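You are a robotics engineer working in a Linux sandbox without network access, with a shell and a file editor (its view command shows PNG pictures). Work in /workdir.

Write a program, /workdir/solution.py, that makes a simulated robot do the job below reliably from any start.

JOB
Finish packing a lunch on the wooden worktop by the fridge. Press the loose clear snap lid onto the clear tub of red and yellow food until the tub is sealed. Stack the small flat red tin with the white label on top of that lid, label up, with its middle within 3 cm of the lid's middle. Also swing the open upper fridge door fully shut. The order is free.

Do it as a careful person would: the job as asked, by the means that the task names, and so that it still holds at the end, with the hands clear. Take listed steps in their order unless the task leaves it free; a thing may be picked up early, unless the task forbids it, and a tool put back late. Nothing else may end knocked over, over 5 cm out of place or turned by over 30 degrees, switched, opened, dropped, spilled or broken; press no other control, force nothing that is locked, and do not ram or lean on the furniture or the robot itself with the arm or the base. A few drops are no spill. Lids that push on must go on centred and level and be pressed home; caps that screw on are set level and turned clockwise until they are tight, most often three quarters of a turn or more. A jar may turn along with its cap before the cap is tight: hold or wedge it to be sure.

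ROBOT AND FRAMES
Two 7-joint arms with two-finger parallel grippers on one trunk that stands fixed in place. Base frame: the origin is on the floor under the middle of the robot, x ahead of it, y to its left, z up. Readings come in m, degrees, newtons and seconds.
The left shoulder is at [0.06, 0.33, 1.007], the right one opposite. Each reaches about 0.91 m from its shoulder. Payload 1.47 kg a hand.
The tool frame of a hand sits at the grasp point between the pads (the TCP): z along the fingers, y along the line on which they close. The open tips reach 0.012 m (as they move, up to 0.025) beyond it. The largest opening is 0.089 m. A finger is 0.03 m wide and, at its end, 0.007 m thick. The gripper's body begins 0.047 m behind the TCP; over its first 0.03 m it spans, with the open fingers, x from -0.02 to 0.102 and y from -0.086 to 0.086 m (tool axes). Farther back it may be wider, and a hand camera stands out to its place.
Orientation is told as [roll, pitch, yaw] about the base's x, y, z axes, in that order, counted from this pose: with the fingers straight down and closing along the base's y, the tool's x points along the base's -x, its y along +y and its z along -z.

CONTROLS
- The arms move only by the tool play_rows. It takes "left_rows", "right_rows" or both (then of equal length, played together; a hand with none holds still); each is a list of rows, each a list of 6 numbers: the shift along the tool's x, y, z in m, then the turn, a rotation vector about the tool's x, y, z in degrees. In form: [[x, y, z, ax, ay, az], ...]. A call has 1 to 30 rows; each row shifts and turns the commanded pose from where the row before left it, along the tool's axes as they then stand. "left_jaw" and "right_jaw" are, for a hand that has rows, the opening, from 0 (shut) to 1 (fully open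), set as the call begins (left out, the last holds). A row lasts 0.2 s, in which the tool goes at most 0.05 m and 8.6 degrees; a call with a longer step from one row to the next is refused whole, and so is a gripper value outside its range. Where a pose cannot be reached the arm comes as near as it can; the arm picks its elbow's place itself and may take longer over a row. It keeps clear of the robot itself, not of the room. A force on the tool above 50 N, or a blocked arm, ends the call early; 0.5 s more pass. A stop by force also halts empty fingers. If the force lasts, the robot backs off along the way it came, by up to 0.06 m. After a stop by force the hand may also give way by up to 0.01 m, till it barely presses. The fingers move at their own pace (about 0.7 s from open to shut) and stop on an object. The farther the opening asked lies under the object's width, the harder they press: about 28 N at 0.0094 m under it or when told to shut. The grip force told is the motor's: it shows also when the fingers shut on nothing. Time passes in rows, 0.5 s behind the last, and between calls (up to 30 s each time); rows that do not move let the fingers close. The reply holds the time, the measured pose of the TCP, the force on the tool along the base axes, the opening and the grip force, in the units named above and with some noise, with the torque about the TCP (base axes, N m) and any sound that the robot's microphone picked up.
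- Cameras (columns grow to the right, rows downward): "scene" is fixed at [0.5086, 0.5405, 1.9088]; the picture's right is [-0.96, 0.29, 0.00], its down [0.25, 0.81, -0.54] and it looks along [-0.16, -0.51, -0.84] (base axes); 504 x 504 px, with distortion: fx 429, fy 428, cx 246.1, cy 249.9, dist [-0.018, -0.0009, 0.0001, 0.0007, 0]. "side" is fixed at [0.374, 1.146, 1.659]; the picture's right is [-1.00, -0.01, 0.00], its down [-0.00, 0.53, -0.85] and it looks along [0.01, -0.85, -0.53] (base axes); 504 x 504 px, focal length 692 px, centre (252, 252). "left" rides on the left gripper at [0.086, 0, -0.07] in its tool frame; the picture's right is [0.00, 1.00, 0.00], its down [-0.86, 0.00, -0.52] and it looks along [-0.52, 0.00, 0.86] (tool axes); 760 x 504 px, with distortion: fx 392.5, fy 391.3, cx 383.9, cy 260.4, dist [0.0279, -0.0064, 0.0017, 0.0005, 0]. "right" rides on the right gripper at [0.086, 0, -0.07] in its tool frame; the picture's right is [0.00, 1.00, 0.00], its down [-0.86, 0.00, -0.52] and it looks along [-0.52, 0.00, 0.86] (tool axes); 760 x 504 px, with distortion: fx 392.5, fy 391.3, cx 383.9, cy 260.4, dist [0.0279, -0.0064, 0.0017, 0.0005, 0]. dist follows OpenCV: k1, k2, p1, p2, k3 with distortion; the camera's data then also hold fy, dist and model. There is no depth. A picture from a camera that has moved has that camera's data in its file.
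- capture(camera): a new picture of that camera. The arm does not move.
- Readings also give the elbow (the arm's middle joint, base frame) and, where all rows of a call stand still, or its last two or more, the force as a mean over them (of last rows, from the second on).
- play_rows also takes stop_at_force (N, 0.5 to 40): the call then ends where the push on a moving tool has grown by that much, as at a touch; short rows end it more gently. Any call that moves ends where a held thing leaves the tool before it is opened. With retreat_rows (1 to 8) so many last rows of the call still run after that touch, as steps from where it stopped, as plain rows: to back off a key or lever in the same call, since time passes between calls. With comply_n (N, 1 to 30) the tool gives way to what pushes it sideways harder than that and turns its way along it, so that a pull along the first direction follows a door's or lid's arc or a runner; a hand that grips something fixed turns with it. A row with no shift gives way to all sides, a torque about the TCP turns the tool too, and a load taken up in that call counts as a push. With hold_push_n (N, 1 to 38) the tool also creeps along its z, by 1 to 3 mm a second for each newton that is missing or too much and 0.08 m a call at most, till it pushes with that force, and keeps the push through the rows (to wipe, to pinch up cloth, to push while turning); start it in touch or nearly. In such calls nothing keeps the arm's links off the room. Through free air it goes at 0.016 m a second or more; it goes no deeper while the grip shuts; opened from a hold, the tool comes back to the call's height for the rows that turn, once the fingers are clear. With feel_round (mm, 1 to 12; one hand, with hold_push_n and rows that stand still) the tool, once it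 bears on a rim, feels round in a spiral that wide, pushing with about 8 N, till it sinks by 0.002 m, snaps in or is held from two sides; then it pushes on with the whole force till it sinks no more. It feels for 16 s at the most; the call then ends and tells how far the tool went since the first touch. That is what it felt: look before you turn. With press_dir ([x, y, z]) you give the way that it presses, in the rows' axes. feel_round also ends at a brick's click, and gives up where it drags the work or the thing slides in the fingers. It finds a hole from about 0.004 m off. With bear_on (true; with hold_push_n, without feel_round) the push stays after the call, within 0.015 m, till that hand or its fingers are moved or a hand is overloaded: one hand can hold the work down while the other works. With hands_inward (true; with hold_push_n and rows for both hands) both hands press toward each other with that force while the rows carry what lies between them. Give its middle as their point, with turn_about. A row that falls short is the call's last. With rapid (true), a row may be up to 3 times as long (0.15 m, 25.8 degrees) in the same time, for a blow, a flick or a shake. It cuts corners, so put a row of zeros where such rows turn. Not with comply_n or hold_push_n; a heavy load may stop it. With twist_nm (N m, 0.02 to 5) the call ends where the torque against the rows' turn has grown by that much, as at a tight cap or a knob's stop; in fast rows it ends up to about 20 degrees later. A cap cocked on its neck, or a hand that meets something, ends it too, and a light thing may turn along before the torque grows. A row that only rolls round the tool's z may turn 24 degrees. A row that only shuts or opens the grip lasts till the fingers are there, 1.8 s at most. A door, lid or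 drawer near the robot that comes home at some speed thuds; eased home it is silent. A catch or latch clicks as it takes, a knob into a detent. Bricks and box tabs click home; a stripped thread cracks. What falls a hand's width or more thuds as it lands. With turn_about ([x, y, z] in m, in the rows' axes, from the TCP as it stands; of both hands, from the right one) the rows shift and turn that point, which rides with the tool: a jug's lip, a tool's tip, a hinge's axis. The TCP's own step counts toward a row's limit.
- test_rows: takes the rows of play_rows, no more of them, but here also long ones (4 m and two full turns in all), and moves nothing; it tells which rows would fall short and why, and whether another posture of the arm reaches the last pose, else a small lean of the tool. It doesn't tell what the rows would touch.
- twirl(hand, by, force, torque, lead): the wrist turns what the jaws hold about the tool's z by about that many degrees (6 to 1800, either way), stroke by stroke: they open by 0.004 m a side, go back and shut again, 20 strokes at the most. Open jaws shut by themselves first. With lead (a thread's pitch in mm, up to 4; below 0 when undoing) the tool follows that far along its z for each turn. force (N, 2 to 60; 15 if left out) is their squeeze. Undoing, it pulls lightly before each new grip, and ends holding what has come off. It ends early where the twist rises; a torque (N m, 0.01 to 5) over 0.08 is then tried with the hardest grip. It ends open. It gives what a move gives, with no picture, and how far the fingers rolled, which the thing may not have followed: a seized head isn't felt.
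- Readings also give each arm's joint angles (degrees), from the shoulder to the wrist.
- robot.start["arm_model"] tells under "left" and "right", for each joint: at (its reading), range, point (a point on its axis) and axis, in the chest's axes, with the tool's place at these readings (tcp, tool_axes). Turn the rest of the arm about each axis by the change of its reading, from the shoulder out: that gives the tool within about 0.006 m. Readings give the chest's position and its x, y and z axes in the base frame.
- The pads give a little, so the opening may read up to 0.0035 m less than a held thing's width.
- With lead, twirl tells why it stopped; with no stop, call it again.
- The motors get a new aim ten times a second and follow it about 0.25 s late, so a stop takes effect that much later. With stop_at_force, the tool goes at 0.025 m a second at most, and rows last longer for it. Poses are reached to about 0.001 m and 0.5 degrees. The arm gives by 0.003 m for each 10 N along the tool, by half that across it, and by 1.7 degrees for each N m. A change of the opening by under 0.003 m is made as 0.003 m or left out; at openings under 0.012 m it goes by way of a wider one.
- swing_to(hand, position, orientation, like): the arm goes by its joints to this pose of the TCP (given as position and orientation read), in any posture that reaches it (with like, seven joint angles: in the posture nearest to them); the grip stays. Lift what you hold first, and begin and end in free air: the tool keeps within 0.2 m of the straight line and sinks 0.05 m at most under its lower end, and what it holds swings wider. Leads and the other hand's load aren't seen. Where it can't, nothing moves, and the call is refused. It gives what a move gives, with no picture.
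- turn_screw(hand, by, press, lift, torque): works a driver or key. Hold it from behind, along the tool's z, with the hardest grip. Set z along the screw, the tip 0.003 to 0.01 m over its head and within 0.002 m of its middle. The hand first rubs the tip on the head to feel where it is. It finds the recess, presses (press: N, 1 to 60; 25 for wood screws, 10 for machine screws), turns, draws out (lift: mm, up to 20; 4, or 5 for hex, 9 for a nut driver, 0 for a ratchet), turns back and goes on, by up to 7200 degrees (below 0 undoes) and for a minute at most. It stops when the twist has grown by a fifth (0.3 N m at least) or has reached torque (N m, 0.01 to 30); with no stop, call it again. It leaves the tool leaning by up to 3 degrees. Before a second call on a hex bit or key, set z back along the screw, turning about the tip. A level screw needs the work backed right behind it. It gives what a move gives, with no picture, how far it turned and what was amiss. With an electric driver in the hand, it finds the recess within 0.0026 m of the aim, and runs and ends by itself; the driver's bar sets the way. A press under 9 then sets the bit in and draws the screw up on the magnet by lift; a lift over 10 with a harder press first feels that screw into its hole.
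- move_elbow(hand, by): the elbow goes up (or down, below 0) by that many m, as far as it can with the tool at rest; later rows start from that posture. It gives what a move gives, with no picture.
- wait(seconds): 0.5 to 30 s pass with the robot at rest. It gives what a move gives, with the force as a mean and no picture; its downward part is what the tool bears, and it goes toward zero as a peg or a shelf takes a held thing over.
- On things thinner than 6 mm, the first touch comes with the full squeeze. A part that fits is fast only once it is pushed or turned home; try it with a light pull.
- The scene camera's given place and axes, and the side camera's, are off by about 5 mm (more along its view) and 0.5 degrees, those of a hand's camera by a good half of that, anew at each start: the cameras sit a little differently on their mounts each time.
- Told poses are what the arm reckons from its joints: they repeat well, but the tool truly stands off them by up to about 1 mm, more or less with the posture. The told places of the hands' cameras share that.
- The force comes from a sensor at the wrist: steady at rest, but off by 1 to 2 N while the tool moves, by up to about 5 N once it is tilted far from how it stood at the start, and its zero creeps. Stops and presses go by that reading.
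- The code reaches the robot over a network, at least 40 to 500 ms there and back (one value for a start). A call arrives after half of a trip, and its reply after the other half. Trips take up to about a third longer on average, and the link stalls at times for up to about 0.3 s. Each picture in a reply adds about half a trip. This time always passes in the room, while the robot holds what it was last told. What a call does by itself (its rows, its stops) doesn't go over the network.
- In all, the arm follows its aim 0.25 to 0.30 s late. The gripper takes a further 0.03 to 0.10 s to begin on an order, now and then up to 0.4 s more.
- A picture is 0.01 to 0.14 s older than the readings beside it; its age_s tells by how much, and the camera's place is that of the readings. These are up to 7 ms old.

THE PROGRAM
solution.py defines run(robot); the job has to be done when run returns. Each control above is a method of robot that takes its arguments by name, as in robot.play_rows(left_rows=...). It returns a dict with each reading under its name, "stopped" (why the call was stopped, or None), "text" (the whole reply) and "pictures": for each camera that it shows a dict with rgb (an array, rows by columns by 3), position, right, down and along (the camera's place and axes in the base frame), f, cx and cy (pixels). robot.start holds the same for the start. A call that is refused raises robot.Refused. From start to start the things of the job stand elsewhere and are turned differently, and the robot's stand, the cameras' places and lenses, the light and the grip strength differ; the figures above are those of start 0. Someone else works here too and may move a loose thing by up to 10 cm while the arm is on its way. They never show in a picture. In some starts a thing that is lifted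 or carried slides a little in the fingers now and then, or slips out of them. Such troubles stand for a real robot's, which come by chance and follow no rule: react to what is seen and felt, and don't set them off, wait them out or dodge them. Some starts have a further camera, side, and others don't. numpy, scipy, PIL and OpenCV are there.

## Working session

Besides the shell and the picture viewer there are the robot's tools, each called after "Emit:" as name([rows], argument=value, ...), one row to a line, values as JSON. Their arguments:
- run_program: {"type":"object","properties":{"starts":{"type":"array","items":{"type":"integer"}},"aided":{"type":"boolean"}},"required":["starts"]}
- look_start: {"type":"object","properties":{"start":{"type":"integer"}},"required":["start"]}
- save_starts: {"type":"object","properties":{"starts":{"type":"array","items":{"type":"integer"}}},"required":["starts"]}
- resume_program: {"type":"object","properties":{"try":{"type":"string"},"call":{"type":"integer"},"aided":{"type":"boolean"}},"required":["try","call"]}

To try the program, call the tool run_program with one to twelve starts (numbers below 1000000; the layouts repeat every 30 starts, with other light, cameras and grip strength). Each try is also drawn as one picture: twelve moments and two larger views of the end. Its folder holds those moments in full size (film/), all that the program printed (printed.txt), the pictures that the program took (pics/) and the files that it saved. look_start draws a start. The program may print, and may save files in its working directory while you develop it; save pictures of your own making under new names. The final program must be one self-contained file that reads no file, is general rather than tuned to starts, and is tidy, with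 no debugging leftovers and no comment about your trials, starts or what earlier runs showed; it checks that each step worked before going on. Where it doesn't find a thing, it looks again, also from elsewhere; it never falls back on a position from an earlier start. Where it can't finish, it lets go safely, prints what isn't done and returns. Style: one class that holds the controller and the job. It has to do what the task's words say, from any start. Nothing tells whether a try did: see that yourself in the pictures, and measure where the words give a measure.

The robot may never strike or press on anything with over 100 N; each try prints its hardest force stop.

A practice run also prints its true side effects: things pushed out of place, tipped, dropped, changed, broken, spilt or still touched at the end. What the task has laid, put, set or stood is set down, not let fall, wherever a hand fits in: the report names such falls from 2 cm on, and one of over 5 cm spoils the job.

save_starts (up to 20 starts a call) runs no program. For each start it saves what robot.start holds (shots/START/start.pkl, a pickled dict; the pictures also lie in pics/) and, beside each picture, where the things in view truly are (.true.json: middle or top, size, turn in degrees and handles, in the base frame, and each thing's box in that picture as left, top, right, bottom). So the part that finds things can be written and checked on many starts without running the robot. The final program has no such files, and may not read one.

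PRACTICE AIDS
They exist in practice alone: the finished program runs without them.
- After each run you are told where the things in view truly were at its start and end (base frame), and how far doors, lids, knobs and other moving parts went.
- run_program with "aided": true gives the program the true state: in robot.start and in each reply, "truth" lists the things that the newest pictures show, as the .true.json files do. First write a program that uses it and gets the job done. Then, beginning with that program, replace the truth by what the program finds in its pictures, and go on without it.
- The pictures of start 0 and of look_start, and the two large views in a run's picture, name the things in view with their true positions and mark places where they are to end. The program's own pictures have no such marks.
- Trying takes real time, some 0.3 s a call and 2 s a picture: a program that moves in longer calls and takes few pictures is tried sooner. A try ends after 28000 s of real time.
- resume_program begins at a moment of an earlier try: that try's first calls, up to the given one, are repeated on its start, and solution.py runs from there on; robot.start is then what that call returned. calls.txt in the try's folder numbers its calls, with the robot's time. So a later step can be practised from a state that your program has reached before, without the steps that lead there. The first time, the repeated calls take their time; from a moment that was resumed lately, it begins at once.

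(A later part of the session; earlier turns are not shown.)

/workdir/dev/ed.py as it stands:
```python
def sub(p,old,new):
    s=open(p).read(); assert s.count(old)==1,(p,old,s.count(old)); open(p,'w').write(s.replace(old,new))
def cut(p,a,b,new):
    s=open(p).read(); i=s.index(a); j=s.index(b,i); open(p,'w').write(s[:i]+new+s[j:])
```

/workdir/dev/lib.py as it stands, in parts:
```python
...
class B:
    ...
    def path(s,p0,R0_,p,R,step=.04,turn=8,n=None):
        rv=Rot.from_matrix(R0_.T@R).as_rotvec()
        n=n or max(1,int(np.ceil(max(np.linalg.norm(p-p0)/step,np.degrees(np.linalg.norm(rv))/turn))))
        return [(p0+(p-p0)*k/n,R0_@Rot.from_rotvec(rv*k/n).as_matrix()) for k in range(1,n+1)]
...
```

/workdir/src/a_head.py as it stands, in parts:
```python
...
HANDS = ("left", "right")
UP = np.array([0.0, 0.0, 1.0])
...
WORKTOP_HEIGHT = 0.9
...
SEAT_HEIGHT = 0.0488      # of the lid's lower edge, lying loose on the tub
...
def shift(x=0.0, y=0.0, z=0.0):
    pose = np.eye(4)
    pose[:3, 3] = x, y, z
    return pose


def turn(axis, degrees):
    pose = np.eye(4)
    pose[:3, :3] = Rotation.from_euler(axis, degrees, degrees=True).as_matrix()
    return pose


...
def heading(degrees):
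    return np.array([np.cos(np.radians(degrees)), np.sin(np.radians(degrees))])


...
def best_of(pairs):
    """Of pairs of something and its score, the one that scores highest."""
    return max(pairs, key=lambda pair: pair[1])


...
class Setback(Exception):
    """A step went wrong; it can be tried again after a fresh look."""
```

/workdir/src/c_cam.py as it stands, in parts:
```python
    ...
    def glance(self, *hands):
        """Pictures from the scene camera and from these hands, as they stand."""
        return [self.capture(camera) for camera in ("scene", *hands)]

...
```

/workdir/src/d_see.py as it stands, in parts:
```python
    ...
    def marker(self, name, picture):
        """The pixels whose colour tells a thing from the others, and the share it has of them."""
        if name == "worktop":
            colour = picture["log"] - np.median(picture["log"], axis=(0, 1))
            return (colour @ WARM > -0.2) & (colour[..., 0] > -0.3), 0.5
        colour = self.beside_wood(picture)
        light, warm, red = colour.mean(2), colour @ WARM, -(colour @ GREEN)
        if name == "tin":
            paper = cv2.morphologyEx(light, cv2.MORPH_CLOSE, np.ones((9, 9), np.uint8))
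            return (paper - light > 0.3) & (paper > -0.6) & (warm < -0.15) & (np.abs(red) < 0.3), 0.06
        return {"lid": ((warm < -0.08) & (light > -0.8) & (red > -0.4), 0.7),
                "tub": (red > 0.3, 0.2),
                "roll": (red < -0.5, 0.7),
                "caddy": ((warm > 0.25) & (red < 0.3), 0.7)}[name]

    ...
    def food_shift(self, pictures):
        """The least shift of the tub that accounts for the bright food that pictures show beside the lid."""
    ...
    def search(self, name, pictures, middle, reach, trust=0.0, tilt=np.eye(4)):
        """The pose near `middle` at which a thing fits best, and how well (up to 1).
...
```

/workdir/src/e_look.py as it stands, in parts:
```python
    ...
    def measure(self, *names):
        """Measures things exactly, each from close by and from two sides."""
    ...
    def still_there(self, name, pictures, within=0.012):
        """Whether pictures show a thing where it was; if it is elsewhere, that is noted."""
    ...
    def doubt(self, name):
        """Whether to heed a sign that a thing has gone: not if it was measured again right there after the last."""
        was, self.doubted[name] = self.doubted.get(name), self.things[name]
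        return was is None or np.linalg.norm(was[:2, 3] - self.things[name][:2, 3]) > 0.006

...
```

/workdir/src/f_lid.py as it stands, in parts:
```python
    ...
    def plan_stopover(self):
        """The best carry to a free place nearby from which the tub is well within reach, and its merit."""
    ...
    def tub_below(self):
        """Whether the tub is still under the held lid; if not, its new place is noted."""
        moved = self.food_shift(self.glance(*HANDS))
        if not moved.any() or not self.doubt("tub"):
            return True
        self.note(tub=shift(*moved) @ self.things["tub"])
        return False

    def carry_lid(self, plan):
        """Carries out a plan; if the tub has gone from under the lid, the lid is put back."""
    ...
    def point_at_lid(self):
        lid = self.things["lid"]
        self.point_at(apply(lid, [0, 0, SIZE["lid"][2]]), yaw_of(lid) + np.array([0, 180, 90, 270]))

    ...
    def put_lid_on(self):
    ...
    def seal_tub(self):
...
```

```bash
cd /workdir; cat src/e_look.py src/g_tin.py
```

```text
    # ------------------------------------------------------------- looking

    def look(self, spot, side, distance, slant):
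        """A picture of a spot from the left hand, as a list: empty if no view near that one is reached.

        `side` is counted from the worktop's x axis.
        """
        self.set_jaw("left", 0)
        side += yaw_of(self.worktop)
        views = [self.viewpoint(spot, side + aside, distance + back, slant + steeper)
                 for back in (0, 0.05) for steeper in (0, -12, 12) for aside in (0, 25, -25, 50, -50)]
        return [self.capture("left")] if self.travel("left", *views) else []

    def set_worktop(self, pose):
        """Keeps the worktop's pose, with its x axis away from the robot."""
        self.worktop = pose if pose[:2, 0] @ pose[:2, 3] > 0 else pose @ turn("z", 180)

    def find_worktop(self):
        pictures = [self.prepare(camera, self.state["pictures"][camera]) for camera in ("scene", "left")]
        for _ in range(3):
            pose, score = self.search("worktop", pictures, [0.5, 0.1, WORKTOP_HEIGHT], 0.4)
            if score > LEAST_SCORE["worktop"]:
                return self.set_worktop(pose)
            self.move({"left": [shift(-0.05, 0, 0.02) @ self.pose("left") @ turn("z", -35)]})
            pictures += [self.capture("scene"), self.capture("left")]
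        raise Setback("the worktop was not found")

    def covered(self):
        """Whether the lid lies on the tub."""
        lid = self.things.get("lid")
        return lid is not None and is_level(lid) and lid[2, 3] > WORKTOP_HEIGHT + SEAT_HEIGHT / 2

    def note(self, **poses):
        """Keeps where things are; a covered tub goes with its lid."""
        self.things.update(poses)
        if self.covered():
            self.things["tub"] = shift(z=WORKTOP_HEIGHT - self.things["lid"][2, 3]) @ self.things["lid"]

    def find_leaning_lid(self, pictures):
        """The best pose and score for the lid with one edge on the worktop and the other on something."""
        rough, _ = self.search("lid", pictures, self.worktop[:3, 3] + SEAT_HEIGHT / 2 * UP, 0.36, trust=0.3)
        return best_of(self.search("lid", pictures, [*rough[:2, 3], WORKTOP_HEIGHT + 0.075 * heading(tilt)[1]],
                                   0.04, trust=0.6, tilt=turn("z", side) @ turn("y", tilt))
                       for tilt in (12, 24, 36) for side in range(0, 360, 45))

    def find_things(self, pictures):
        """Finds the things in pictures of the whole worktop, side by side or stacked; tells whether it found all."""
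        middle = self.worktop[:3, 3]
        found = {name: self.search(name, pictures, middle, 0.36) for name in ("lid", "tub", "roll", "caddy")}
        if self.lid_handled:
            on_tub = self.search("lid", pictures, middle + SEAT_HEIGHT * UP, 0.36, trust=0.6)
            found["lid"] = best_of([found["lid"], on_tub, self.find_leaning_lid(pictures)])
            if found["lid"] is on_tub:
                found["tub"] = on_tub
        found = {name: pose for name, (pose, score) in found.items() if score > LEAST_SCORE[name]}
        self.note(**found)
        sharp = {name: pose for name, pose in found.items() if name == "lid" or name == "tub" and not self.covered()}
        poses, _ = self.refine(dict(sharp, worktop=self.worktop), pictures, "left")
        self.worktop = poses.pop("worktop")
        self.note(**poses)
        self.align_scene(poses, pictures)
        places = [(middle, 0.36)]
        if "lid" in self.things:
            places.append((apply(self.things["lid"], [0, 0, SIZE["lid"][2]]), 0.07))
        tin, score = best_of(self.search("tin", pictures, *place) for place in places)
        if score > LEAST_SCORE["tin"]:
            self.note(tin=tin)
        return len(found) == 4 and score > LEAST_SCORE["tin"]

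    def align_scene(self, poses, pictures):
        """Corrects the scene camera's mount, so that it shows things where the hand's pictures do."""
        scene = self.capture("scene")
        seen, score = self.search("worktop", [scene], self.worktop[:3, 3], 0.04)
        if score > LEAST_SCORE["worktop"]:
            eye = shift(*(self.worktop - seen)[:3, 3]) @ self.camera_pose(scene)
            self.mount["scene"] = step_between(self.camera_pose(scene, np.zeros(6)), eye)
            self.refine(dict(poses, worktop=self.worktop), pictures + [scene], "scene")

    def survey(self):
        """Looks over the whole worktop, and again from elsewhere if a thing is missing."""
        if self.door_angle is not None:
            self.park("right")
        for views in SURVEY_VIEWS:
            pictures = [picture for x, y, side, slant in views
                        for picture in self.look(apply(self.worktop, [x, y, 0]), side, 0.40, slant)]
            if pictures:
                pose, score = self.search("worktop", pictures, self.worktop[:3, 3], 0.06)
                if score > LEAST_SCORE["worktop"]:
                    self.set_worktop(pose)
                self.surveyed = self.find_things(pictures)
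                if self.surveyed:
                    return

    def measure(self, *names):
        """Measures things exactly, each from close by and from two sides."""
        for sides in ((0, 240), (0, 240), (120, 300)):
            close_ups = {}
            for name in names:
                if name not in self.things:
                    raise Setback(f"the {name} was not found")
                spot = self.things[name][:3, 3] + OUTLINE[name][3] * UP
                close_ups[name] = [picture for side in sides for picture in self.look(spot, side, 0.22, 6)]
                sides = sides[::-1]
            if all([self.still_there(name, close_ups[name]) for name in names]):
                poses, confirmed = self.refine({name: self.things[name] for name in names},
                                               sum(close_ups.values(), []), "left")
                self.note(**poses)
                if min(confirmed.values()) > 0.5:
                    return
        raise Setback(f"the {' or the '.join(names)} could not be measured")

    def still_there(self, name, pictures, within=0.012):
        """Whether pictures show a thing where it was; if it is elsewhere, that is noted."""
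        was = self.things[name]
        pose, score = self.search(name, pictures, was[:3, 3], 0.12, trust=0.3 if name == "tin" else 0.6)
        if (score > 0.1 and np.linalg.norm(pose[:2, 3] - was[:2, 3]) < within
                and abs(wrap(yaw_of(pose) - yaw_of(was), 180)) < 8):
            return True
        if score < LEAST_SCORE[name]:
            raise Setback(f"the {name} is not to be seen where it was")
        self.note(**{name: pose})
        return False

    def doubt(self, name):
        """Whether to heed a sign that a thing has gone: not if it was measured again right there after the last."""
        was, self.doubted[name] = self.doubted.get(name), self.things[name]
        return was is None or np.linalg.norm(was[:2, 3] - self.things[name][:2, 3]) > 0.006

    # ------------------------------------------------------------ the door

    def see_door(self, views):
        """The angle at which the door's pale free end stands out from the dark floor; None if it is at most ajar."""
        angles = np.arange(AJAR, 80, 0.5)
        across = np.array([(DOOR_WIDTH - 0.04, -0.035), (DOOR_WIDTH - 0.015, -0.035),
                           (DOOR_WIDTH + 0.015, 0.012), (DOOR_WIDTH + 0.04, 0.012)])
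        points = np.array([[(x, y, DOOR_BOTTOM + z) for z in np.linspace(0.02, 0.2, 10)] for x, y in across])
        points = np.array([apply(self.door_frame(angle), points) for angle in angles])
        spot = apply(self.door_frame(25), [DOOR_WIDTH, 0, DOOR_BOTTOM + 0.07])
        for picture in (picture for view in views for picture in self.look(spot, *view)):
            light = self.sample(picture, picture["log"].mean(2), points)
            contrast = np.nan_to_num(light[:, :2].min(1) - light[:, 2:].max(1))
            contrast = np.clip(contrast, -0.5, 0.8).mean(1)
            if contrast.max() > 0.2:
                return float(angles[contrast > 0.8 * contrast.max()].mean())
        return None

    def door_path(self, angles):
        """The right hand's poses with its fingertips on the door's outer face at these angles."""
        ways = list(itertools.product((48, 58, 38), (175, 160, 190), (0, 180)))
        holds = [tool_pose([0, 0, 0, *(lean * heading(side)), side + camera]) @ shift(z=-tip_reach(0) - 0.006)
                 for lean, side, camera in ways]
        level = turn("z", yaw_of(self.worktop))
        spots = [shift(*apply(self.door_frame(angle), [0.535, DOOR_FACE, 0.24])) @ level for angle in angles]
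        paths = np.array(spots)[None] @ np.array(holds)[:, None]
        postures, able = self.postures("right", paths)
        for path, body in zip(paths[able], self.body("right", postures[able], 0)[:, :, :-FINGER_SPHERES]):
            if min(self.room_gap(spheres, [block(self.door_frame(angle), spans) for spans in DOOR])
                   for spheres, angle in zip(body, angles)) > 0.005:
                return list(path)
        raise Setback("the door's outer face is out of reach")

    def shut_door(self):
        self.door_angle = self.see_door(DOOR_VIEWS) or AJAR
        path = self.door_path(np.r_[np.linspace(self.door_angle + 5, 5, 10), -1.5])
        self.set_jaw("right", 0)
        if not self.travel("right", path[0]):
            raise Setback("no way leads round the door")
        self.heard = ""
        self.move({"right": path[1:-1]}, stride=0.015)
        for force in (10, 25, 40):
            self.move({"right": path[-1:]}, stride=0.004, stop_at_force=force)
            if "click" in self.heard:
                break
        tip = apply(np.linalg.inv(self.door_frame(0)) @ self.pose("right"), [0, 0, tip_reach(0)])
        home = "click" in self.heard or tip[1] < DOOR_FACE + 0.012
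        self.move({"right": [path[-2], path[-3]]}, stride=0.02)
        self.door_angle = 0.0
        self.park("right")
        if not home or self.see_door(DOOR_VIEWS[:1]):
            raise Setback("the door did not stay shut")

    def park(self, hand):
        """Takes a hand to a place before its shoulder, out of the other's way."""
        shoulder = self.arms[hand]["point"][1]
        self.travel(hand, *[tool_pose([shoulder[0] + ahead, shoulder[1] + aside * LID_SIDE[hand], 1.17, 0, 0, side])
                            for ahead, aside in ((0.3, 0), (0.3, 0.1), (0.25, -0.1)) for side in (90, 270)])

    # ------------------------------------------------------------- the tin

    @staticmethod
    def astride_tin(quarter, lean):
        """A hand's pose with its fingers low on two sides of the tin, counted from the tin's foot."""
        width = SIZE["tin"][1 - quarter % 2]
        pose = turn("z", 90 * quarter) @ tool_pose([0, 0, 0, lean, 0, 0])
        pads = apply(pose, [0, 0, tip_reach(width) - 0.01])
        return shift(-pads[0], -pads[1], 0.004 - apply(pose, fingertips(width))[:, 2].min()) @ pose

    def plan_tin(self):
        """The best hand and hold for taking the tin onto the lid."""
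        tin = self.things["tin"]
        middle = apply(self.things["lid"], [0, 0, SIZE["lid"][2]])
        boxes = self.obstacles(without=("worktop", "tin"))
        leans, spins = (0, 12, -12, 24, -24, 36, -36), (0, 30, -30, 60, -60)
        carries = [[raised(tin), tin @ shift(z=0.02), tin, raised(tin)] + between(raised(tin), raised(end), 5) + [end]
                   for end in (flat(*middle, yaw_of(tin) + spin) for spin in spins)]
        best, best_merit = None, -np.inf
        for hand, quarter in itertools.product(HANDS, range(4)):
            width = SIZE["tin"][1 - quarter % 2]
            holds = np.array([self.astride_tin(quarter, lean) for lean in leans])
            paths = np.concatenate(np.array(carries)[None] @ holds[:, None, None])
            postures, able = self.postures(hand, paths)
            body = self.body(hand, postures, width + TIN_PLAY)
            gap = np.min([self.room_gap(body[:, :-1], boxes).min(1),
                          self.own_gap(hand, body).min(1) + 0.01,
                          self.room_gap(body[:, :, :-FINGER_SPHERES], self.obstacles()).min(1)], axis=0)
            effort = np.add.outer(1.5e-4 * np.abs(leans), 1e-5 * np.abs(spins)).ravel()
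            effort += 0.002 * (quarter % 2) + 0.003 * (hand == "right")
            merit = np.where(able & (gap > -0.004), np.minimum(gap, 0.012) - effort, -np.inf)
            if merit.max() > best_merit:
                lean, spin = divmod(merit.argmax(), len(spins))
                best = dict(hand=hand, width=width, hold=holds[lean], yaw=yaw_of(tin) + spins[spin])
                best_merit = merit.max()
        if best is None:
            raise Setback("no way was found to take the tin")
        return best

    def holds_tin(self, plan):
        return abs(self.state[plan["hand"] + "_opening"] - plan["width"]) < 0.005

    def take_tin(self, plan):
        hand, tin = plan["hand"], self.things["tin"]
        self.park(HANDS[hand == "left"])
        self.set_jaw(hand, plan["width"] + TIN_PLAY)
        if not self.travel(hand, raised(tin) @ plan["hold"]):
            raise Setback(f"the {hand} hand cannot get to the tin")
        if not self.still_there("tin", [self.capture(hand)], within=0.006):
            raise Setback("the tin has been moved")
        self.move({hand: [tin @ shift(z=0.035) @ plan["hold"]]}, stride=0.015)
        if self.move({hand: [tin @ plan["hold"]]}, stride=0.005, stop_at_force=5):
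            raise Setback("the fingers met something beside the tin")
        self.move({hand: [self.pose(hand)]}, jaws={hand: plan["width"] - 0.012}, rest=5)
        if not self.holds_tin(plan):
            raise Setback("the tin was not caught")

    def bring_tin_over(self, plan, place):
        """Raises the held tin and carries it level until it hangs over a place."""
        hand = plan["hand"]
        lifted = raised(self.pose(hand) @ np.linalg.inv(plan["hold"]))
        for poses in ([lifted], between(lifted, raised(place), 5)):
            stopped = self.move({hand: [pose @ plan["hold"] for pose in poses]}, stride=0.015)
            if stopped or not self.holds_tin(plan):
                raise Setback("the tin slipped out")

    def carry_tin(self, plan):
        """Takes the held tin over the lid's middle, following the lid if it is moved; or back, if the lid is lost."""
        for _ in range(3):
            place = flat(*apply(self.things["lid"], [0, 0, SIZE["lid"][2]]), plan["yaw"])
            self.bring_tin_over(plan, place)
            try:
                if self.still_there("lid", self.glance(plan["hand"]), within=0.016):
                    return place
            except Setback:
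                if not self.doubt("lid"):
                    return place
                break
        self.bring_tin_over(plan, self.things["tin"])
        raise Setback("the tub is no longer where it was")

    def release_tin(self, plan):
        """Sets the tin down, if it is still held, opens the hand and raises it."""
        hand = plan["hand"]
        if self.holds_tin(plan):
            self.lower(hand, 0, (self.pose(hand) @ np.linalg.inv(plan["hold"]))[2, 3] - WORKTOP_HEIGHT + 0.003)
        self.set_jaw(hand, plan["width"] + TIN_PLAY)
        self.move({hand: [shift(z=0.06) @ self.pose(hand)]}, stride=0.012)

    def tin_stacked(self):
        lid, tin = self.things["lid"], self.things["tin"]
        return tin[2, 3] > lid[2, 3] and np.linalg.norm(tin[:2, 3] - lid[:2, 3]) < 0.02

    def stack_tin(self):
        if not self.covered():
            raise Setback("the sealed tub was not found")
        self.measure("lid", "tin")
        if not self.tin_stacked():
            plan = self.plan_tin()
            try:
                self.take_tin(plan)
                self.note(tin=self.carry_tin(plan))
            finally:
                self.release_tin(plan)
            self.park("right")
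        self.measure("tin", "lid")
        if not self.tin_stacked():
            raise Setback("the tin is not in the lid's middle")

    # ------------------------------------------------------------- the job

    def attempt(self, task, step, tries):
        """Runs a step until it works, looking everything over again after each setback."""
        for left in reversed(range(tries)):
            try:
                if self.worktop is None:
                    self.find_worktop()
                if not self.surveyed:
                    self.survey()
                step()
                return True
            except (Setback, self.robot.Refused) as trouble:
                self.surveyed = False
                print(f"{'Setback' if left else 'NOT DONE'} ({task}): {trouble}")
        return False

    def run(self):
        self.attempt("shut the fridge door", self.shut_door, 3)
        if self.attempt("seal the tub", self.seal_tub, 5):
            self.attempt("stack the tin", self.stack_tin, 5)
        else:
            print("NOT DONE (stack the tin): the tub is not sealed")
        if self.worktop is not None:
            for hand in HANDS:
                self.park(hand)


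def run(robot):
    LunchPacker(robot).run()
```

```bash
cd /workdir; cat src/f_lid.py; cat dev/spy.py dev/w5.py dev/w11.py dev/ed.py; cat dev/ev.sh dev/lg.sh
```

```text
    # ------------------------------------------------------------- the lid

    @staticmethod
    def beside_lid(hand, lean, camera):
        """A hand's pose with its fingertips on the middle of the lid's side, counted from there."""
        pose = tool_pose([0, 0, 0, *lean, camera])
        tips = apply(pose, fingertips(LID_JAWS[hand]))
        rise = 0.002 - tips[:, 2].min()
        low = tips[tips[:, 2] + rise < 0.008]
        outward = LID_SIDE[hand] * low[:, 0]
        touch = low[outward < outward.min() + 0.0005].mean(0)
        return shift(-touch[0], -touch[1], rise) @ pose

    def rate_carry(self, start, end, half, ways=LID_WAYS):
        """The best hold for taking the lid from one pose to another, and its merit.

        The poses' x axes point from the right hand to the left, `half` away.
        """
        carry = [raised(start), start, start, raised(start), *between(raised(start), raised(end), 8), end, end, raised(end)]
        apart = np.zeros(len(carry))
        apart[[0, 1, -2, -1]] = 0.007
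        things = self.obstacles(without=("worktop", "lid", "tub"))
        tub = self.obstacles(only="tub")
        beside_tub = np.array([np.linalg.norm(pose[:2, 3] - self.things["tub"][:2, 3]) > 0.04 for pose in carry])
        choices = {}
        for hand in HANDS:
            holds = np.array([self.beside_lid(hand, *way) for way in ways[hand]])
            sides = np.array([pose @ shift(LID_SIDE[hand] * (half + gap)) for pose, gap in zip(carry, apart)])
            paths = sides[None] @ holds[:, None]
            postures, able = self.postures(hand, paths)
            if not able.any():
                return None, -np.inf
            body = self.body(hand, postures[able], LID_JAWS[hand])
            gap = np.min([self.room_gap(body, things), self.own_gap(hand, body) + 0.01,
                          np.where(beside_tub, self.room_gap(body, tub), 1),
                          self.room_gap(body[:, :, :-FINGER_SPHERES], self.obstacles(only="worktop"))], axis=0).min(1)
            usable = list(itertools.compress(ways[hand], able))
            effort = np.abs([lean for lean, _ in usable]) @ ([8e-4, 0] if hand == "left" else [0.5e-4, 2e-4])
            choices[hand] = usable, holds[able], body, gap, effort
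        (*_, body_l, gap_l, effort_l), (*_, body_r, gap_r, effort_r) = choices.values()
        gap = np.minimum(self.body_gap(body_l[:, None], body_r[None]).min(2) + 0.008, np.minimum.outer(gap_l, gap_r))
        merit = np.where(gap > 0, np.minimum(gap, 0.015) - np.add.outer(effort_l, effort_r), -np.inf)
        best = dict(zip(HANDS, np.unravel_index(merit.argmax(), merit.shape)))
        plan = dict(start=start, at=start, end=end, half=half,
                    ways={hand: [choices[hand][0][best[hand]]] for hand in HANDS},
                    holds={hand: choices[hand][1][best[hand]] for hand in HANDS})
        return plan, merit.max()

    def plan_carry(self, lid, end):
        """The best way to carry the lid between two poses, by its ends or by its sides."""
        best = None, -np.inf
        for quarter, flip in itertools.product(range(4), (0, 180)):
            first, last = lid @ turn("z", 90 * quarter), end @ turn("z", 90 * quarter + flip)
            if all(abs(wrap(yaw_of(pose) - 70)) < 100 for pose in (first, last)):
                plan, merit = self.rate_carry(first, last, SIZE["lid"][quarter % 2] / 2)
                merit -= 2e-5 * abs(wrap(yaw_of(last) - yaw_of(first)))
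                best = best_of([best, (plan, merit)])
        return best

    def crowding(self, lid):
        """How many spots of the lid, lying at a pose, would be off the worktop or close to another thing."""
        spots = apply(lid, np.mgrid[-0.085:0.085:7j, -0.057:0.057:5j, 0.005:0.005:1j].reshape(3, -1).T)
        spheres = np.insert(spots, 3, 0.02, axis=1)[:, None]
        return np.sum(~self.over_worktop(spots) | (self.room_gap(spheres, self.obstacles(without=("worktop", "lid")), 0) < 0))

    def plan_stopover(self):
        """The best carry to a free place nearby from which the tub is well within reach, and its merit."""
        lid, seat = self.things["lid"], self.things["tub"] @ shift(z=SEAT_HEIGHT)
        places = [self.worktop @ flat(*numbers)
                  for numbers in self.random.uniform([-0.13, -0.2, 0, 0], [0.1, 0.24, 0, 180], (1000, 4))]
        places = sorted(itertools.filterfalse(self.crowding, places), key=lambda place: np.linalg.norm(place[:2, 3] - lid[:2, 3]))
        best = None, -np.inf
        for place in places[:60]:
            plan, merit = self.plan_carry(lid, place)
            if merit > best[1]:
                best = best_of([best, (plan, min(merit, self.plan_carry(place, seat)[1]))])
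            if best[1] > 0.007:
                break
        return best

    def place_to_put_back(self, plan):
        """The free place nearest to the held lid's start at which the hands can set it down."""
        for offset in itertools.starmap(shift, NEARBY):
            if not self.crowding(offset @ self.things["lid"]):
                if self.rate_carry(plan["at"], offset @ plan["start"], plan["half"], plan["ways"])[1] > -0.005:
                    return offset @ plan["start"]
        return plan["start"]

    def plan_slide(self):
        """The shortest slide to a free place where both hands can take the lid."""
        lid = self.things["lid"]
        for offset in itertools.starmap(shift, NEARBY[1:]):
            way = between(lid, offset @ lid, 5)
            if (not self.crowding(way[-1]) and max(map(self.crowding, way)) <= self.crowding(lid)
                    and self.plan_carry(way[-1], way[-1])[1] > 0):
                return offset
        raise Setback("no way was found to get at the lid")

    def lid_hands(self, plan, poses, apart=0.0):
        """Both hands' poses for the lid's poses."""
        return {hand: [pose @ shift(LID_SIDE[hand] * (plan["half"] + apart)) @ plan["holds"][hand] for pose in poses]
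                for hand in HANDS}

    def squeeze(self):
        """How hard the hands press toward each other."""
        line = self.pose("left")[:3, 3] - self.pose("right")[:3, 3]
        return (self.force("left") - self.force("right")) @ line / np.linalg.norm(line) / 2

    def move_lid(self, plan, goal, squeeze=SQUEEZE, stride=0.012):
        """Takes the held lid a short way, making up what the squeeze lacks and turning the fork to bear evenly."""
        poses = between(plan["at"], goal, 2)
        due = {hand: pose for hand, (pose,) in self.lid_hands(plan, [plan["at"]]).items()}
        errors = {hand: (self.pose(hand) - due[hand])[:3, 3] @ plan["at"][:3, 0] for hand in HANDS}
        slack = errors["right"] - errors["left"]
        if abs(slack) > 0.006 or self.squeeze() - plan["idle"] < 1.5:
            raise Setback("the lid slipped out")
        roll = step_between(due["left"], self.pose("left"))[5] - TWIST_GIVE * self.state["left_wrist_torque"][2]
        paths = self.lid_hands(plan, poses, GIVE * (self.squeeze() - plan["idle"] - squeeze))
        paths["left"] = [pose @ turn("z", roll) for pose in paths["left"]]
        paths["right"] = [shift(*(slack * lid[:3, 0])) @ pose for lid, pose in zip(poses, paths["right"])]
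        if self.move(paths, stride=stride, rest=2):
            raise Setback("the lid met something on its way")
        plan["at"] = goal

    def take_lid(self, plan):
        """Brings the fingertips down on both sides of the lid and squeezes it between them."""
        start = plan["start"]
        self.move(self.lid_hands(plan, [start @ shift(z=0.02)], 0.007), stride=0.02)
        if self.move(self.lid_hands(plan, [start], 0.007), stride=0.005, stop_at_force=5):
            raise Setback("the fingers met something beside the lid")
        plan["idle"] = self.squeeze()
        self.move(self.lid_hands(plan, [start], 0.002), stride=0.003)
        still = [[0.0] * 6] * 10
        self.call("play_rows", left_rows=still, right_rows=still, hands_inward=True, hold_push_n=SQUEEZE)
        self.call("wait", seconds=0.5)
        # The fork's fingers tell where the lid now lies along the line of the squeeze.
        pushed = (np.linalg.inv(start) @ self.pose("left"))[0, 3] - plan["holds"]["left"][0, 3] - plan["half"]
        span = (np.linalg.inv(start) @ (self.pose("left") - self.pose("right")))[0, 3]
        span -= (plan["holds"]["left"] - plan["holds"]["right"])[0, 3]
        if self.squeeze() - plan["idle"] < SQUEEZE / 2 or abs(span - 2 * plan["half"]) > 0.007:
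            raise Setback("the lid was not caught between the hands")
        plan["start"] = plan["at"] = start @ shift(pushed)
        plan["holds"] = {hand: np.linalg.inv(plan["at"] @ shift(LID_SIDE[hand] * plan["half"])) @ self.pose(hand)
                         for hand in HANDS}

    def bring_lid_over(self, plan, place):
        """Raises the held lid, carries it level and lowers it to just above a place.

        The squeeze is eased on the way down, so that the lid will not spring aside when it is let go.
        """
        lifted, over = raised(plan["at"]), raised(place)
        count = max(np.linalg.norm(over[:2, 3] - lifted[:2, 3]) / 0.04, abs(wrap(yaw_of(over) - yaw_of(lifted))) / 9)
        for pose in between(plan["at"], lifted, 2) + between(lifted, over, int(count) + 1):
            self.move_lid(plan, pose)
        for height, share in ((0.022, 0.7), (0.009, 0.5)):
            self.move_lid(plan, shift(z=height) @ place, share * SQUEEZE, stride=0.008)

    def release_lid(self, plan):
        """Takes any weight off the lid, parts the hands and raises them."""
        for _ in range(4):
            if max(self.force(hand)[2] for hand in HANDS) < 3:
                break
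            self.move({hand: [shift(z=0.0015) @ self.pose(hand)] for hand in HANDS}, rest=2)
        line = np.r_[heading(yaw_of(plan["at"])), 0]
        apart = 0.006 + GIVE * max(self.squeeze(), 0)
        self.move({hand: [shift(*(LID_SIDE[hand] * apart * line)) @ self.pose(hand)] for hand in HANDS}, stride=0.003)
        self.move({hand: [shift(z=0.05) @ self.pose(hand)] for hand in HANDS}, stride=0.015)

    def tub_below(self):
        """Whether the tub is still under the held lid; if not, its new place is noted."""
        moved = self.food_shift(self.glance(*HANDS))
        if not moved.any() or not self.doubt("tub"):
            return True
        self.note(tub=shift(*moved) @ self.things["tub"])
        return False

    def carry_lid(self, plan):
        """Carries out a plan; if the tub has gone from under the lid, the lid is put back."""
        self.park("right")
        for hand, (ready,) in self.lid_hands(plan, [raised(plan["start"])], 0.007).items():
            self.set_jaw(hand, LID_JAWS[hand])
            if not self.travel(hand, ready):
                raise Setback(f"the {hand} hand cannot get to the lid")
        if not self.still_there("lid", self.glance(*HANDS)):
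            raise Setback("the lid has been moved")
        self.lid_handled = True
        try:
            self.take_lid(plan)
            end = plan["end"]
            self.bring_lid_over(plan, end)
            onto_tub = end[2, 3] > WORKTOP_HEIGHT + SEAT_HEIGHT / 2
            if onto_tub and not self.tub_below():
                end, onto_tub = self.place_to_put_back(plan), False
                self.bring_lid_over(plan, end)
            self.move_lid(plan, shift(z=0.004 if onto_tub else 0.001) @ end, SQUEEZE / 2, stride=0.004)
            self.note(lid=end @ turn("z", 90 * (plan["half"] < SIZE["lid"][0] / 2)))
        finally:
            self.release_lid(plan)
        self.park("right")

    def point_at(self, spot, sides):
        """Holds the shut left hand upright, its fingertips 0.05 over a spot and its camera on one of these sides."""
        self.set_jaw("left", 0)
        if not self.travel("left", *[tool_pose([*(spot + (tip_reach(0) + 0.05) * UP), 0, 0, side]) for side in sides]):
            raise Setback("the left hand cannot get over the lid")

    def point_at_lid(self):
        lid = self.things["lid"]
        self.point_at(apply(lid, [0, 0, SIZE["lid"][2]]), yaw_of(lid) + np.array([0, 180, 90, 270]))

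    def slide_lid(self):
        """Drags a lid that the hands cannot get at to a free place."""
        slide = self.plan_slide()
        self.point_at_lid()
        if self.lower("left", 0.035, 0.025):
            self.move({"left": [self.pose("left")] * 6 + [slide @ self.pose("left")]}, stride=0.003, hold_push_n=3)

    def topple_lid(self):
        """Pushes a leaning lid off what bears it, by its high edge, the fingertips passing just over that thing."""
        lid = self.things["lid"]
        side = np.degrees(np.arctan2(lid[1, 2], lid[0, 2]))
        downhill = np.r_[heading(side), 0]
        reach = np.abs(downhill @ lid[:3, :2]) @ SIZE["lid"][:2] / 2 + 0.02
        way = np.linspace(lid[:3, 3] - reach * downhill, lid[:3, 3] + 0.01 * downhill, 10)
        way[:, 2] = WORKTOP_HEIGHT
        height = max(SIZE[name][2] if self.room_gap(np.insert(way, 3, 0.02, axis=1), self.obstacles(only=name), 0) < 0
                     else SIZE["lid"][2] for name in self.things)
        self.point_at(way[0] + (height + 0.003) * UP, (side + 90, side - 90))
        if not self.lower("left", 0, 0.05):
            self.move({"left": [shift(*(way[-1] - way[0])) @ self.pose("left")]}, stride=0.004, stop_at_force=6)

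    def felt_lid_level(self):
        """How high the lid's lower edge is, while the left fingertips lie on the lid."""
        return self.pose("left")[2, 3] - tip_reach(0) - SIZE["lid"][2]

    def rub_lid(self):
        """Slides the lid round under the fingertips, ever wider, until it has sunk into its seat."""
        middle = self.pose("left")
        radii = (0, 0.0025, 0.004, 0.0055, 0.007, 0.0085, 0.01)
        for inner, outer in zip(radii, radii[1:]):
            middle[2, 3] = self.pose("left")[2, 3]
            lap = [shift(*(radius * heading(30 * k))) @ middle for k, radius in enumerate(np.linspace(inner, outer, 13))]
            self.move({"left": lap[1:]}, hold_push_n=3, rest=2)
            if self.felt_lid_level() < WORKTOP_HEIGHT + SEAT_HEIGHT + 0.0005:
                return

    def push_lid(self, idle):
        """Pushes ever harder till the lid snaps, giving way to sideways forces, then eases off the same way."""
        pushed = np.zeros(3)
        for _ in range(16):
            force = self.force("left") - idle
            if "snap" in self.heard or force[2] > PRESS - 1:
                break
            step = GIVE * np.r_[0.75 * force[:2], -1.1 * min(PRESS - force[2], 9)]
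            pushed += step
            if self.move({"left": [shift(*step) @ self.pose("left")]}, rest=2):
                break
        self.move({"left": [shift(*-pushed) @ self.pose("left")]}, stride=0.004)

    def press_lid(self):
        """Seats the lid on the tub's rim and presses it home; tells whether it snapped on."""
        self.measure("lid")
        self.point_at_lid()
        if not self.still_there("lid", self.glance("left")):
            raise Setback("the tub has been moved")
        idle, self.heard = self.force("left"), ""
        touched = self.lower("left", 0.035, 0.025)
        if touched:
            self.rub_lid()
            self.things["lid"][2, 3] = self.felt_lid_level() + 0.0005
            self.push_lid(idle)
        self.move({"left": [shift(z=0.05) @ self.pose("left")]}, stride=0.01)
        if not touched:
            raise Setback("the lid was not under the finger")
        return "snap" in self.heard

    def plan_to_tub(self):
        """The next carry for the lid: onto the tub, or to a better place first; None if there is none."""
        self.measure("lid", "tub")
        plan, merit = self.plan_carry(self.things["lid"], self.things["tub"] @ shift(z=SEAT_HEIGHT))
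        if merit < 0:
            plan, merit = best_of([(plan, merit), self.plan_stopover()])
        return plan if merit > -np.inf else None

    def put_lid_on(self):
        for _ in range(6):
            if self.covered():
                return
            if "lid" in self.things and not is_level(self.things["lid"]):
                self.topple_lid()
            elif plan := self.plan_to_tub():
                self.carry_lid(plan)
                continue
            else:
                self.slide_lid()
            self.move({"left": [shift(z=0.08) @ self.pose("left")]}, stride=0.015)
            self.survey()
        if not self.covered():
            raise Setback("the lid did not get onto the tub")

    def seal_tub(self):
        self.put_lid_on()
        if not (self.press_lid() or self.press_lid()):
            self.measure("lid")
            plan, merit = self.plan_stopover()
            if merit > -np.inf:
                self.carry_lid(plan)
            raise Setback("the lid did not snap on")


import pickle,time,traceback
class Spy:
    def __init__(s,robot): s.r=robot; s.start=robot.start; s.Refused=robot.Refused; s.log=[]; s.T={t['name']:t for t in robot.start.get('truth') or []}; s.f=open('log.txt','w'); s.n=0; s.p=None
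    def note(s,*a): print(*a,file=s.f,flush=True)
    def __getattr__(s,k):
        def f(**a):
            import sys
            who='>'.join(x.name for x in traceback.extract_stack()[:-1] if x.name not in ('call','run','f','<module>','<listcomp>','wrapped') and x.filename==traceback.extract_stack()[-1].filename)
            s.n+=1
            try: o=getattr(s.r,k)(**a)
            except s.Refused as e: s.note(s.n,who,k,'REFUSED',e); raise
            for t in o.get('truth') or []: s.T[t['name']]=t
            if k=='capture':
                c=a['camera']; p=dict(o['pictures'][c]); p['rgb']=cv2.imencode('.png',p['rgb'])[1]
                p.update(camera=c,tag=who,n=s.n,joints={h:s.p.joints(h) for h in HANDS},opening={h:s.p.state[h+'_opening'] for h in HANDS},grip={h:s.p.state[h+'_grasp_force'] for h in HANDS},tool={h:s.p.pose(h) for h in HANDS},truth=dict(s.T),things=dict(s.p.things),worktop=s.p.worktop,mount=dict(s.p.mount)); s.log.append(p)
                s.note(s.n,who,c,*['%s %s %s t%s %s'%(n,t['centre'],t.get('yaw'),t.get('tilt'),t.get('foot_top_z')) for n,t in s.T.items() if n in ('lid','food tub','tea tin')])
            else:
                hs=[h for h in HANDS if h+'_rows' in a or a.get('hand')==h or k=='wait']
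                s.note(s.n,'t%.0f'%o['t'],who,k,{x:y for x,y in a.items() if x in('stop_at_force','hold_push_n')} or '',*['%s %s F%s o%.4f'%(h[0],o[h+'_position'],o[h+'_contact_force'],o[h+'_opening']) for h in hs],o['stopped'] or '',o.get('heard') or '', ('dq %.0f'%np.abs(np.array(o[a['hand']+'_joint angles'])-a['like']).max()) if k=='swing_to' else '')
            return o
        return f
def spy(robot):
    np.set_printoptions(precision=4,suppress=True,linewidth=200)
    r=Spy(robot); s=LunchPacker(r); r.p=s
    def wrapf(name,show):
        old=getattr(s,name)
        def wrapped(*a,**k):
            v=old(*a,**k); r.note('   #',name,show(a,v)); return v
        setattr(s,name,wrapped)
    wrapf('search',lambda a,v:'%s %s %.1f score %.2f'%(a[0],v[0][:3,3],yaw_of(v[0]),v[1]))
    wrapf('refine',lambda a,v:' '.join('%s %s %.1f c%.2f'%(n,p[:3,3],yaw_of(p),v[1][n]) for n,p in v[0].items()))
    wrapf('see_door',lambda a,v:v)
    old=s.carry_lid
    def wrapped(p): r.note('   # plan half',p['half'],'psi %.0f>%.0f'%(yaw_of(p['start']),yaw_of(p['end'])),p['end'][:3,3],*[tool_numbers(p['holds'][h])[3:].round() for h in HANDS]); return old(p)
    s.carry_lid=wrapped
    return r,s
TN={'lid':'lid','tub':'food tub','tin':'tea tin','roll':'bin bag roll','caddy':'caddy lid'}
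def from_truth(r,s):
    s.capture('scene'); T=r.T; piv=T['fridge door']['pivot']
    s.worktop=flat(piv[0],piv[1],.9,45)@shift(-HINGE[0],-HINGE[1]); s.door_angle=T['fridge door']['now']
    s.things={n:flat(*T[TN[n]]['centre'][:2],T[TN[n]]['foot_top_z'][0] if n=='lid' else .9,T[TN[n]]['yaw']) for n in TN if TN[n] in T}
def run(robot):
    r,s=spy(robot); t0=time.time()
    old=s.plan_tin
    def pt():
        q=old(); r.note('   # tin plan',q['hand'],q['width'],tool_numbers(q['hold'])[3:].round()); return q
    s.plan_tin=pt
    try: s.run()
    finally:
        r.note('END real %.0f s'%(time.time()-t0))
        pickle.dump(dict(start=dict(robot.start),log=r.log,truth=r.T),open('data.pkl','wb'))
def run(robot):
    r,s=spy(robot); t0=time.time()
    rng=np.random.default_rng(int(abs(robot.start['left_position'][2])*1e4+abs(robot.start['right_position'][2])*1e5))
    old=s.bring_lid_over; done=[]
    def blo(plan,place):
        if done or place[2,3]<.92: return old(plan,place)
        done.append(1); rad=rng.choice([0.02,0.035,0.05,0.065,0.08])
        for k in range(60):
            to=shift(*(rad*heading(rng.uniform(0,360))))@place@turn('z',rng.uniform(-15,15))
            if s.rate_carry(plan['at'],to,plan['half'],plan['ways'])[1]>0: break
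        r.note('   # DROP',rad,(to-place)[:2,3],yaw_of(to)-yaw_of(place)); old(plan,to)
        raise Setback('test drop %.3f'%rad)
    s.bring_lid_over=blo
    s.stack_tin=lambda:None
    try: s.run()
    finally:
        r.note('END real %.0f s'%(time.time()-t0))
        pickle.dump(dict(start=dict(robot.start),log=r.log,truth=r.T),open('data.pkl','wb'))
def sub(p,old,new):
    s=open(p).read(); assert s.count(old)==1,(p,old,s.count(old)); open(p,'w').write(s.replace(old,new))
def cut(p,a,b,new):
    s=open(p).read(); i=s.index(a); j=s.index(b,i); open(p,'w').write(s[:i]+new+s[j:])
#!/bin/sh
# ev.sh run : one line per event, with the truth whenever it has changed
python - $1 <<'P'
import sys,re
last=None; lastop=None
for l in open('/workdir/runs/%s/log.txt'%sys.argv[1]):
    l=l.rstrip(); w=l.split()
    if not w: continue
    if l.startswith('   #'):
        if w[1] in('plan','DROP'): print(l[:110])
        continue
    m=re.search(r'food tub (\[.*?\]) (\S+) t(\d+).* lid (\[.*?\]) (\S+) t(\d+)',l)
    if m:
        k=m.groups()
        if k!=last and 'tub_below' not in l: print('      %s tub %s %s lid %s %s t%s'%(w[0],k[0][:-8]+']',k[1],k[3],k[4],k[5]))
        last=k
    op=re.findall(r'survey|take_lid|release_lid|topple_lid|slide_lid|rub_lid|push_lid|take_tin|release_tin|shut_door',l)
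    if op and op[-1]!=lastop and 'swing' not in l: lastop=op[-1]; print(w[0],lastop,end=' ')
    if 'snap' in l: print('SNAP',end=' ')
print()
P
#!/bin/sh
# lg.sh run from to : compact log without swings
awk -v a=$2 -v b=$3 '{ if ($1 ~ /^[0-9]+$/) n=$1; if (n>=a && n<=b) print }' /workdir/runs/$1/log.txt | grep -v 'swing_to  *[lr] .*o0.[0-9]*   dq' | sed 's/attempt>//; s/seal_tub>//; s/stack_tin>//; s/carry_lid>//; s/>move play_rows//; s/food tub/tub/; s/tea tin/tin/; s/ \[0.9, 0.9[0-9]*\]//g; s/, /,/g; s/stopped in row/STOP/; s/>capture//; s/: the force on the tool changed.*//' | cut -c1-${4:-170}
```

```bash
cd /workdir; for d in runs/0[2-4]*; do n=$(grep -c 'press_lid>lower' $d/log.txt 2>/dev/null); s=$(grep -c snap $d/log.txt 2>/dev/null); echo -n "$(basename $d):$n/$s "; done; echo; cat dev/t35.py
```

```text
020_start13:0/0 021_start13:0/0 022_start13:0/0 023_start120:0/0 023_start133:0/0 024_start120:4/1 024_start133:2/1 025_start120:0/0 026_start120:0/0 027_start120:0/0 028_start121:2/1 028_start122:2/1 028_start123:2/1 028_start124:2/1 028_start125:2/1 028_start126:2/1 029_start127:0/0 029_start128:2/1 029_start129:2/1 029_start130:2/1 029_start131:2/1 029_start132:2/1 030_start127:0/0 031_start127:0/0 032_start127:0/0 033_start127:0/0 034_start127:0/0 035_start133:2/1 035_start134:2/1 035_start135:2/1 035_start136:2/1 035_start137:2/1 035_start138:2/1 036_start137:0/0 037_start137:0/0 038_start139:2/1 038_start140:2/1 038_start141:2/1 038_start142:2/1 038_start143:2/1 038_start144:2/1 038_start145:2/1 038_start146:2/1 038_start147:2/1 038_start148:2/1 038_start149:2/1 039_start127:0/0 040_start127:2/1 041_start150:2/1 041_start156:6/1 041_start157:0/0 041_start158:6/1 041_start161:6/1 041_start162:0/0 041_start165:2/1 041_start166:6/1 
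from t20 import *
for f in sorted(sum([glob.glob('runs/'+a+'/data.pkl') for a in sys.argv[1:]],[])):
  run=f.split('/')[1]
  s,pics=load(G,run,lambda p:'press_lid' in p['tag']); g=[]; out=[]
  for p in pics:
    g.append(p)
    if 'glance' in p['tag'] and p['camera']=='left':
        at(s,p); T=p['truth']; t=np.subtract(T['food tub']['centre'][:2],s.things['tub'][:2,3])
        out.append('%s: %s %s'%((t*100).round(),(s.food_shift(g[-4:-2])*100).round(),(s.food_shift(g[-2:])*100).round())); g=[]
  print(run,*out,sep=' | ',flush=True)
```

```bash
cd /workdir; cp -r src src_ctx6; python - <<'P'
import sys; sys.path.insert(0,'dev')
from ed import *
sub('src/d_see.py','''"tub": (red > 0.3, 0.2),''','''"tub": ((red > 0.45) & (colour[..., 0] > -0.8), 0.15),''')
sub('src/e_look.py','''        """The best pose and score for the lid with one edge on the worktop and the other on something."""
        rough, _ = self.search("lid", pictures, self.worktop[:3, 3] + SEAT_HEIGHT / 2 * UP, 0.36, trust=0.3)
        return best_of(self.search("lid", pictures, [*rough[:2, 3], WORKTOP_HEIGHT + 0.075 * heading(tilt)[1]],
                                   0.04, trust=0.6, tilt=turn("z", side) @ turn("y", tilt))
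                       for tilt in (12, 24, 36) for side in range(0, 360, 45))
''','''        """The best pose and score for the lid with one edge on the worktop and the other on something.

        Among so many poses one fits a level lid well, too; so the score is marked down.
        """
        rough, _ = self.search("lid", pictures, self.worktop[:3, 3] + SEAT_HEIGHT / 2 * UP, 0.36, trust=0.3)
        pose, score = best_of(self.search("lid", pictures, [*rough[:2, 3], WORKTOP_HEIGHT + 0.075 * heading(tilt)[1]],
                                          0.04, trust=0.6, tilt=turn("z", side) @ turn("y", tilt))
                              for tilt in (12, 24, 36) for side in range(0, 360, 45))
        return pose, 0.8 * score
''')
cut('src/f_lid.py','    def tub_below(self):','    def carry_lid','''    def tub_below(self, pictures):
        """Whether pictures show the tub right under the lid; if not, its place is noted."""
        moved = self.food_shift(pictures)
        if not moved.any() or not self.doubt("tub"):
            return True
        self.things["tub"] = shift(*moved) @ self.things["tub"]
        return False

''')
sub('src/f_lid.py','not self.tub_below():','not self.tub_below(self.glance(*HANDS)):')
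cut('src/f_lid.py','    def press_lid(self):','        idle, self.heard','''    def aim_at_lid(self):
        """Holds the left fingertips over the lid's middle; tells whether the lid lies fair on the tub."""
        self.measure("lid")
        self.point_at_lid()
        pictures = self.glance("left")
        if not self.still_there("lid", pictures):
            raise Setback("the tub has been moved")
        return self.tub_below(pictures)

    def press_lid(self):
        """Seats the lid on the tub's rim and presses it home; tells whether it snapped on."""
''')
s=open('src/f_lid.py').read(); i=s.index('    def seal_tub(self):')
open('src/f_lid.py','w').write(s[:i]+'''    def seal_tub(self):
        """Lays the lid on and presses it home; a lid that lies askew is taken off for another try."""
        self.put_lid_on()
        if self.aim_at_lid():
            if self.press_lid():
                return
            self.measure("lid")
        plan, merit = self.plan_stopover()
        if merit > -np.inf:
            self.carry_lid(plan)
        raise Setback("the lid did not go on")
''')
sub('src/g_tin.py','self.seal_tub, 5','self.seal_tub, 7')
P
./build.sh w11; cat dev/t33.py; cat dev/t20.py
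```

```text
from t20 import *
class RB:
    pass
for f in sorted(sum([glob.glob('runs/'+a+'/data.pkl') for a in sys.argv[2:]],[])):
  run=f.split('/')[1]
  s,pics=load(G,run,lambda p:'survey>look' in p['tag'])
  groups=[]
  for p in pics:
    if groups and p['n']-groups[-1][-1]['n']<5 and len(groups[-1])<4: groups[-1].append(p)
    else: groups.append([p])
  s.align_scene=lambda *a:None
  for g in groups[:int(sys.argv[1])]:
    at(s,g[-1]); T=g[-1]['truth']; s.lid_handled=g[0]['n']>20 or run[:3]=='034'; t0=time.time(); L=[]
    old=LunchPacker.search
    def sr(name,*a,**k):
        v=old(s,name,*a,**k); L.append((name,v[1])); return v
    s.search=sr
    ok=s.find_things(g); sc=lambda n:[v for k,v in L if k==n]
    print(run,g[0]['n'],len(g),ok,*['%s %s'%(n,err(s.things[n],T[TN[n]])) for n in ('lid','tub','tin') if n in s.things],'z%.3f tilt %.0f/%d'%(s.things['lid'][2,3],np.degrees(np.arccos(min(1,s.things['lid'][2,2]))),T['lid']['tilt']),'tin',np.round(sc('tin'),2),'lid',np.round(sc('lid')[:3],2),'%.2f'%max(sc('lid')[3:]+[0]),'%.0fs'%(time.time()-t0),sep=' ',flush=True)
from t2 import *
import glob
# close-up checks: score at the truth and best false score
def true_pose(p,name):
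    t=p['truth'][TN[name]]; return flat(*t['centre'][:2],t['foot_top_z'][0] if name!='tub' else .9,t['yaw'])
def groups(run):
    s,pics=load(G,run,lambda p:'measure' in p['tag'] or p['tag'].endswith(('carry_lid>capture','press_lid>capture','take_tin>capture','stack_tin>capture')))
    out=[]; k=0
    while k<len(pics):
        p=pics[k]; tag=p['tag']
        if 'measure' in tag:
            g=pics[k:k+2] if k+1<len(pics) and pics[k+1]['tag']==tag else pics[k:k+1]
            # which thing is looked at
            d={n:np.linalg.norm(s.project(p,(q[:3,3]+OUTLINE[n][3]*UP)[None])[0]-[384,213]) for n,q in p['things'].items() if n in('lid','tub','tin')}
            if p['things']['lid'][2,3]>.92:
                d.pop('tub')
                if 'tin' in d and p['things']['tin'][2,3]>.92: out.append(('measure','tin',g)); out.append(('measure','lid',g)); k+=len(g); continue
            out.append(('measure',min(d,key=d.get),g))
        elif tag.endswith('carry_lid>capture'): g=pics[k:k+3]; out.append(('carry','lid',g))
        elif tag.endswith('press_lid>capture'): g=pics[k:k+1]; out.append(('press','lid',g))
        elif tag.endswith('take_tin>capture'): g=pics[k:k+1]; out.append(('take','tin',g))
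        else: g=pics[k:k+2]; out.append(('over','lid',g))
        k+=len(g)
    return s,out
if __name__=='__main__':
  for f in sorted(glob.glob('runs/'+sys.argv[1]+'/data.pkl')):
    run=f.split('/')[1]; s,gs=groups(run); line=[]
    for kind,name,g in gs:
        if name not in sys.argv[2]: continue
        at(s,g[-1]); T=true_pose(g[-1],name)
        pose,sc=s.search(name,g,np.r_[T[:2,3],s.things[name][2,3]],0.12,trust=float(sys.argv[3]))
        e=np.linalg.norm(pose[:2,3]-T[:2,3])*1e3
        line.append('%s%s%s:%d %.2f%s'%(kind[0],name[0],'^' if T[2,3]>.92 else '',g[0]['n'],sc,'' if e<6 else '(ERR%.0f)'%e))
    print(run,*line,sep=' | ')
```

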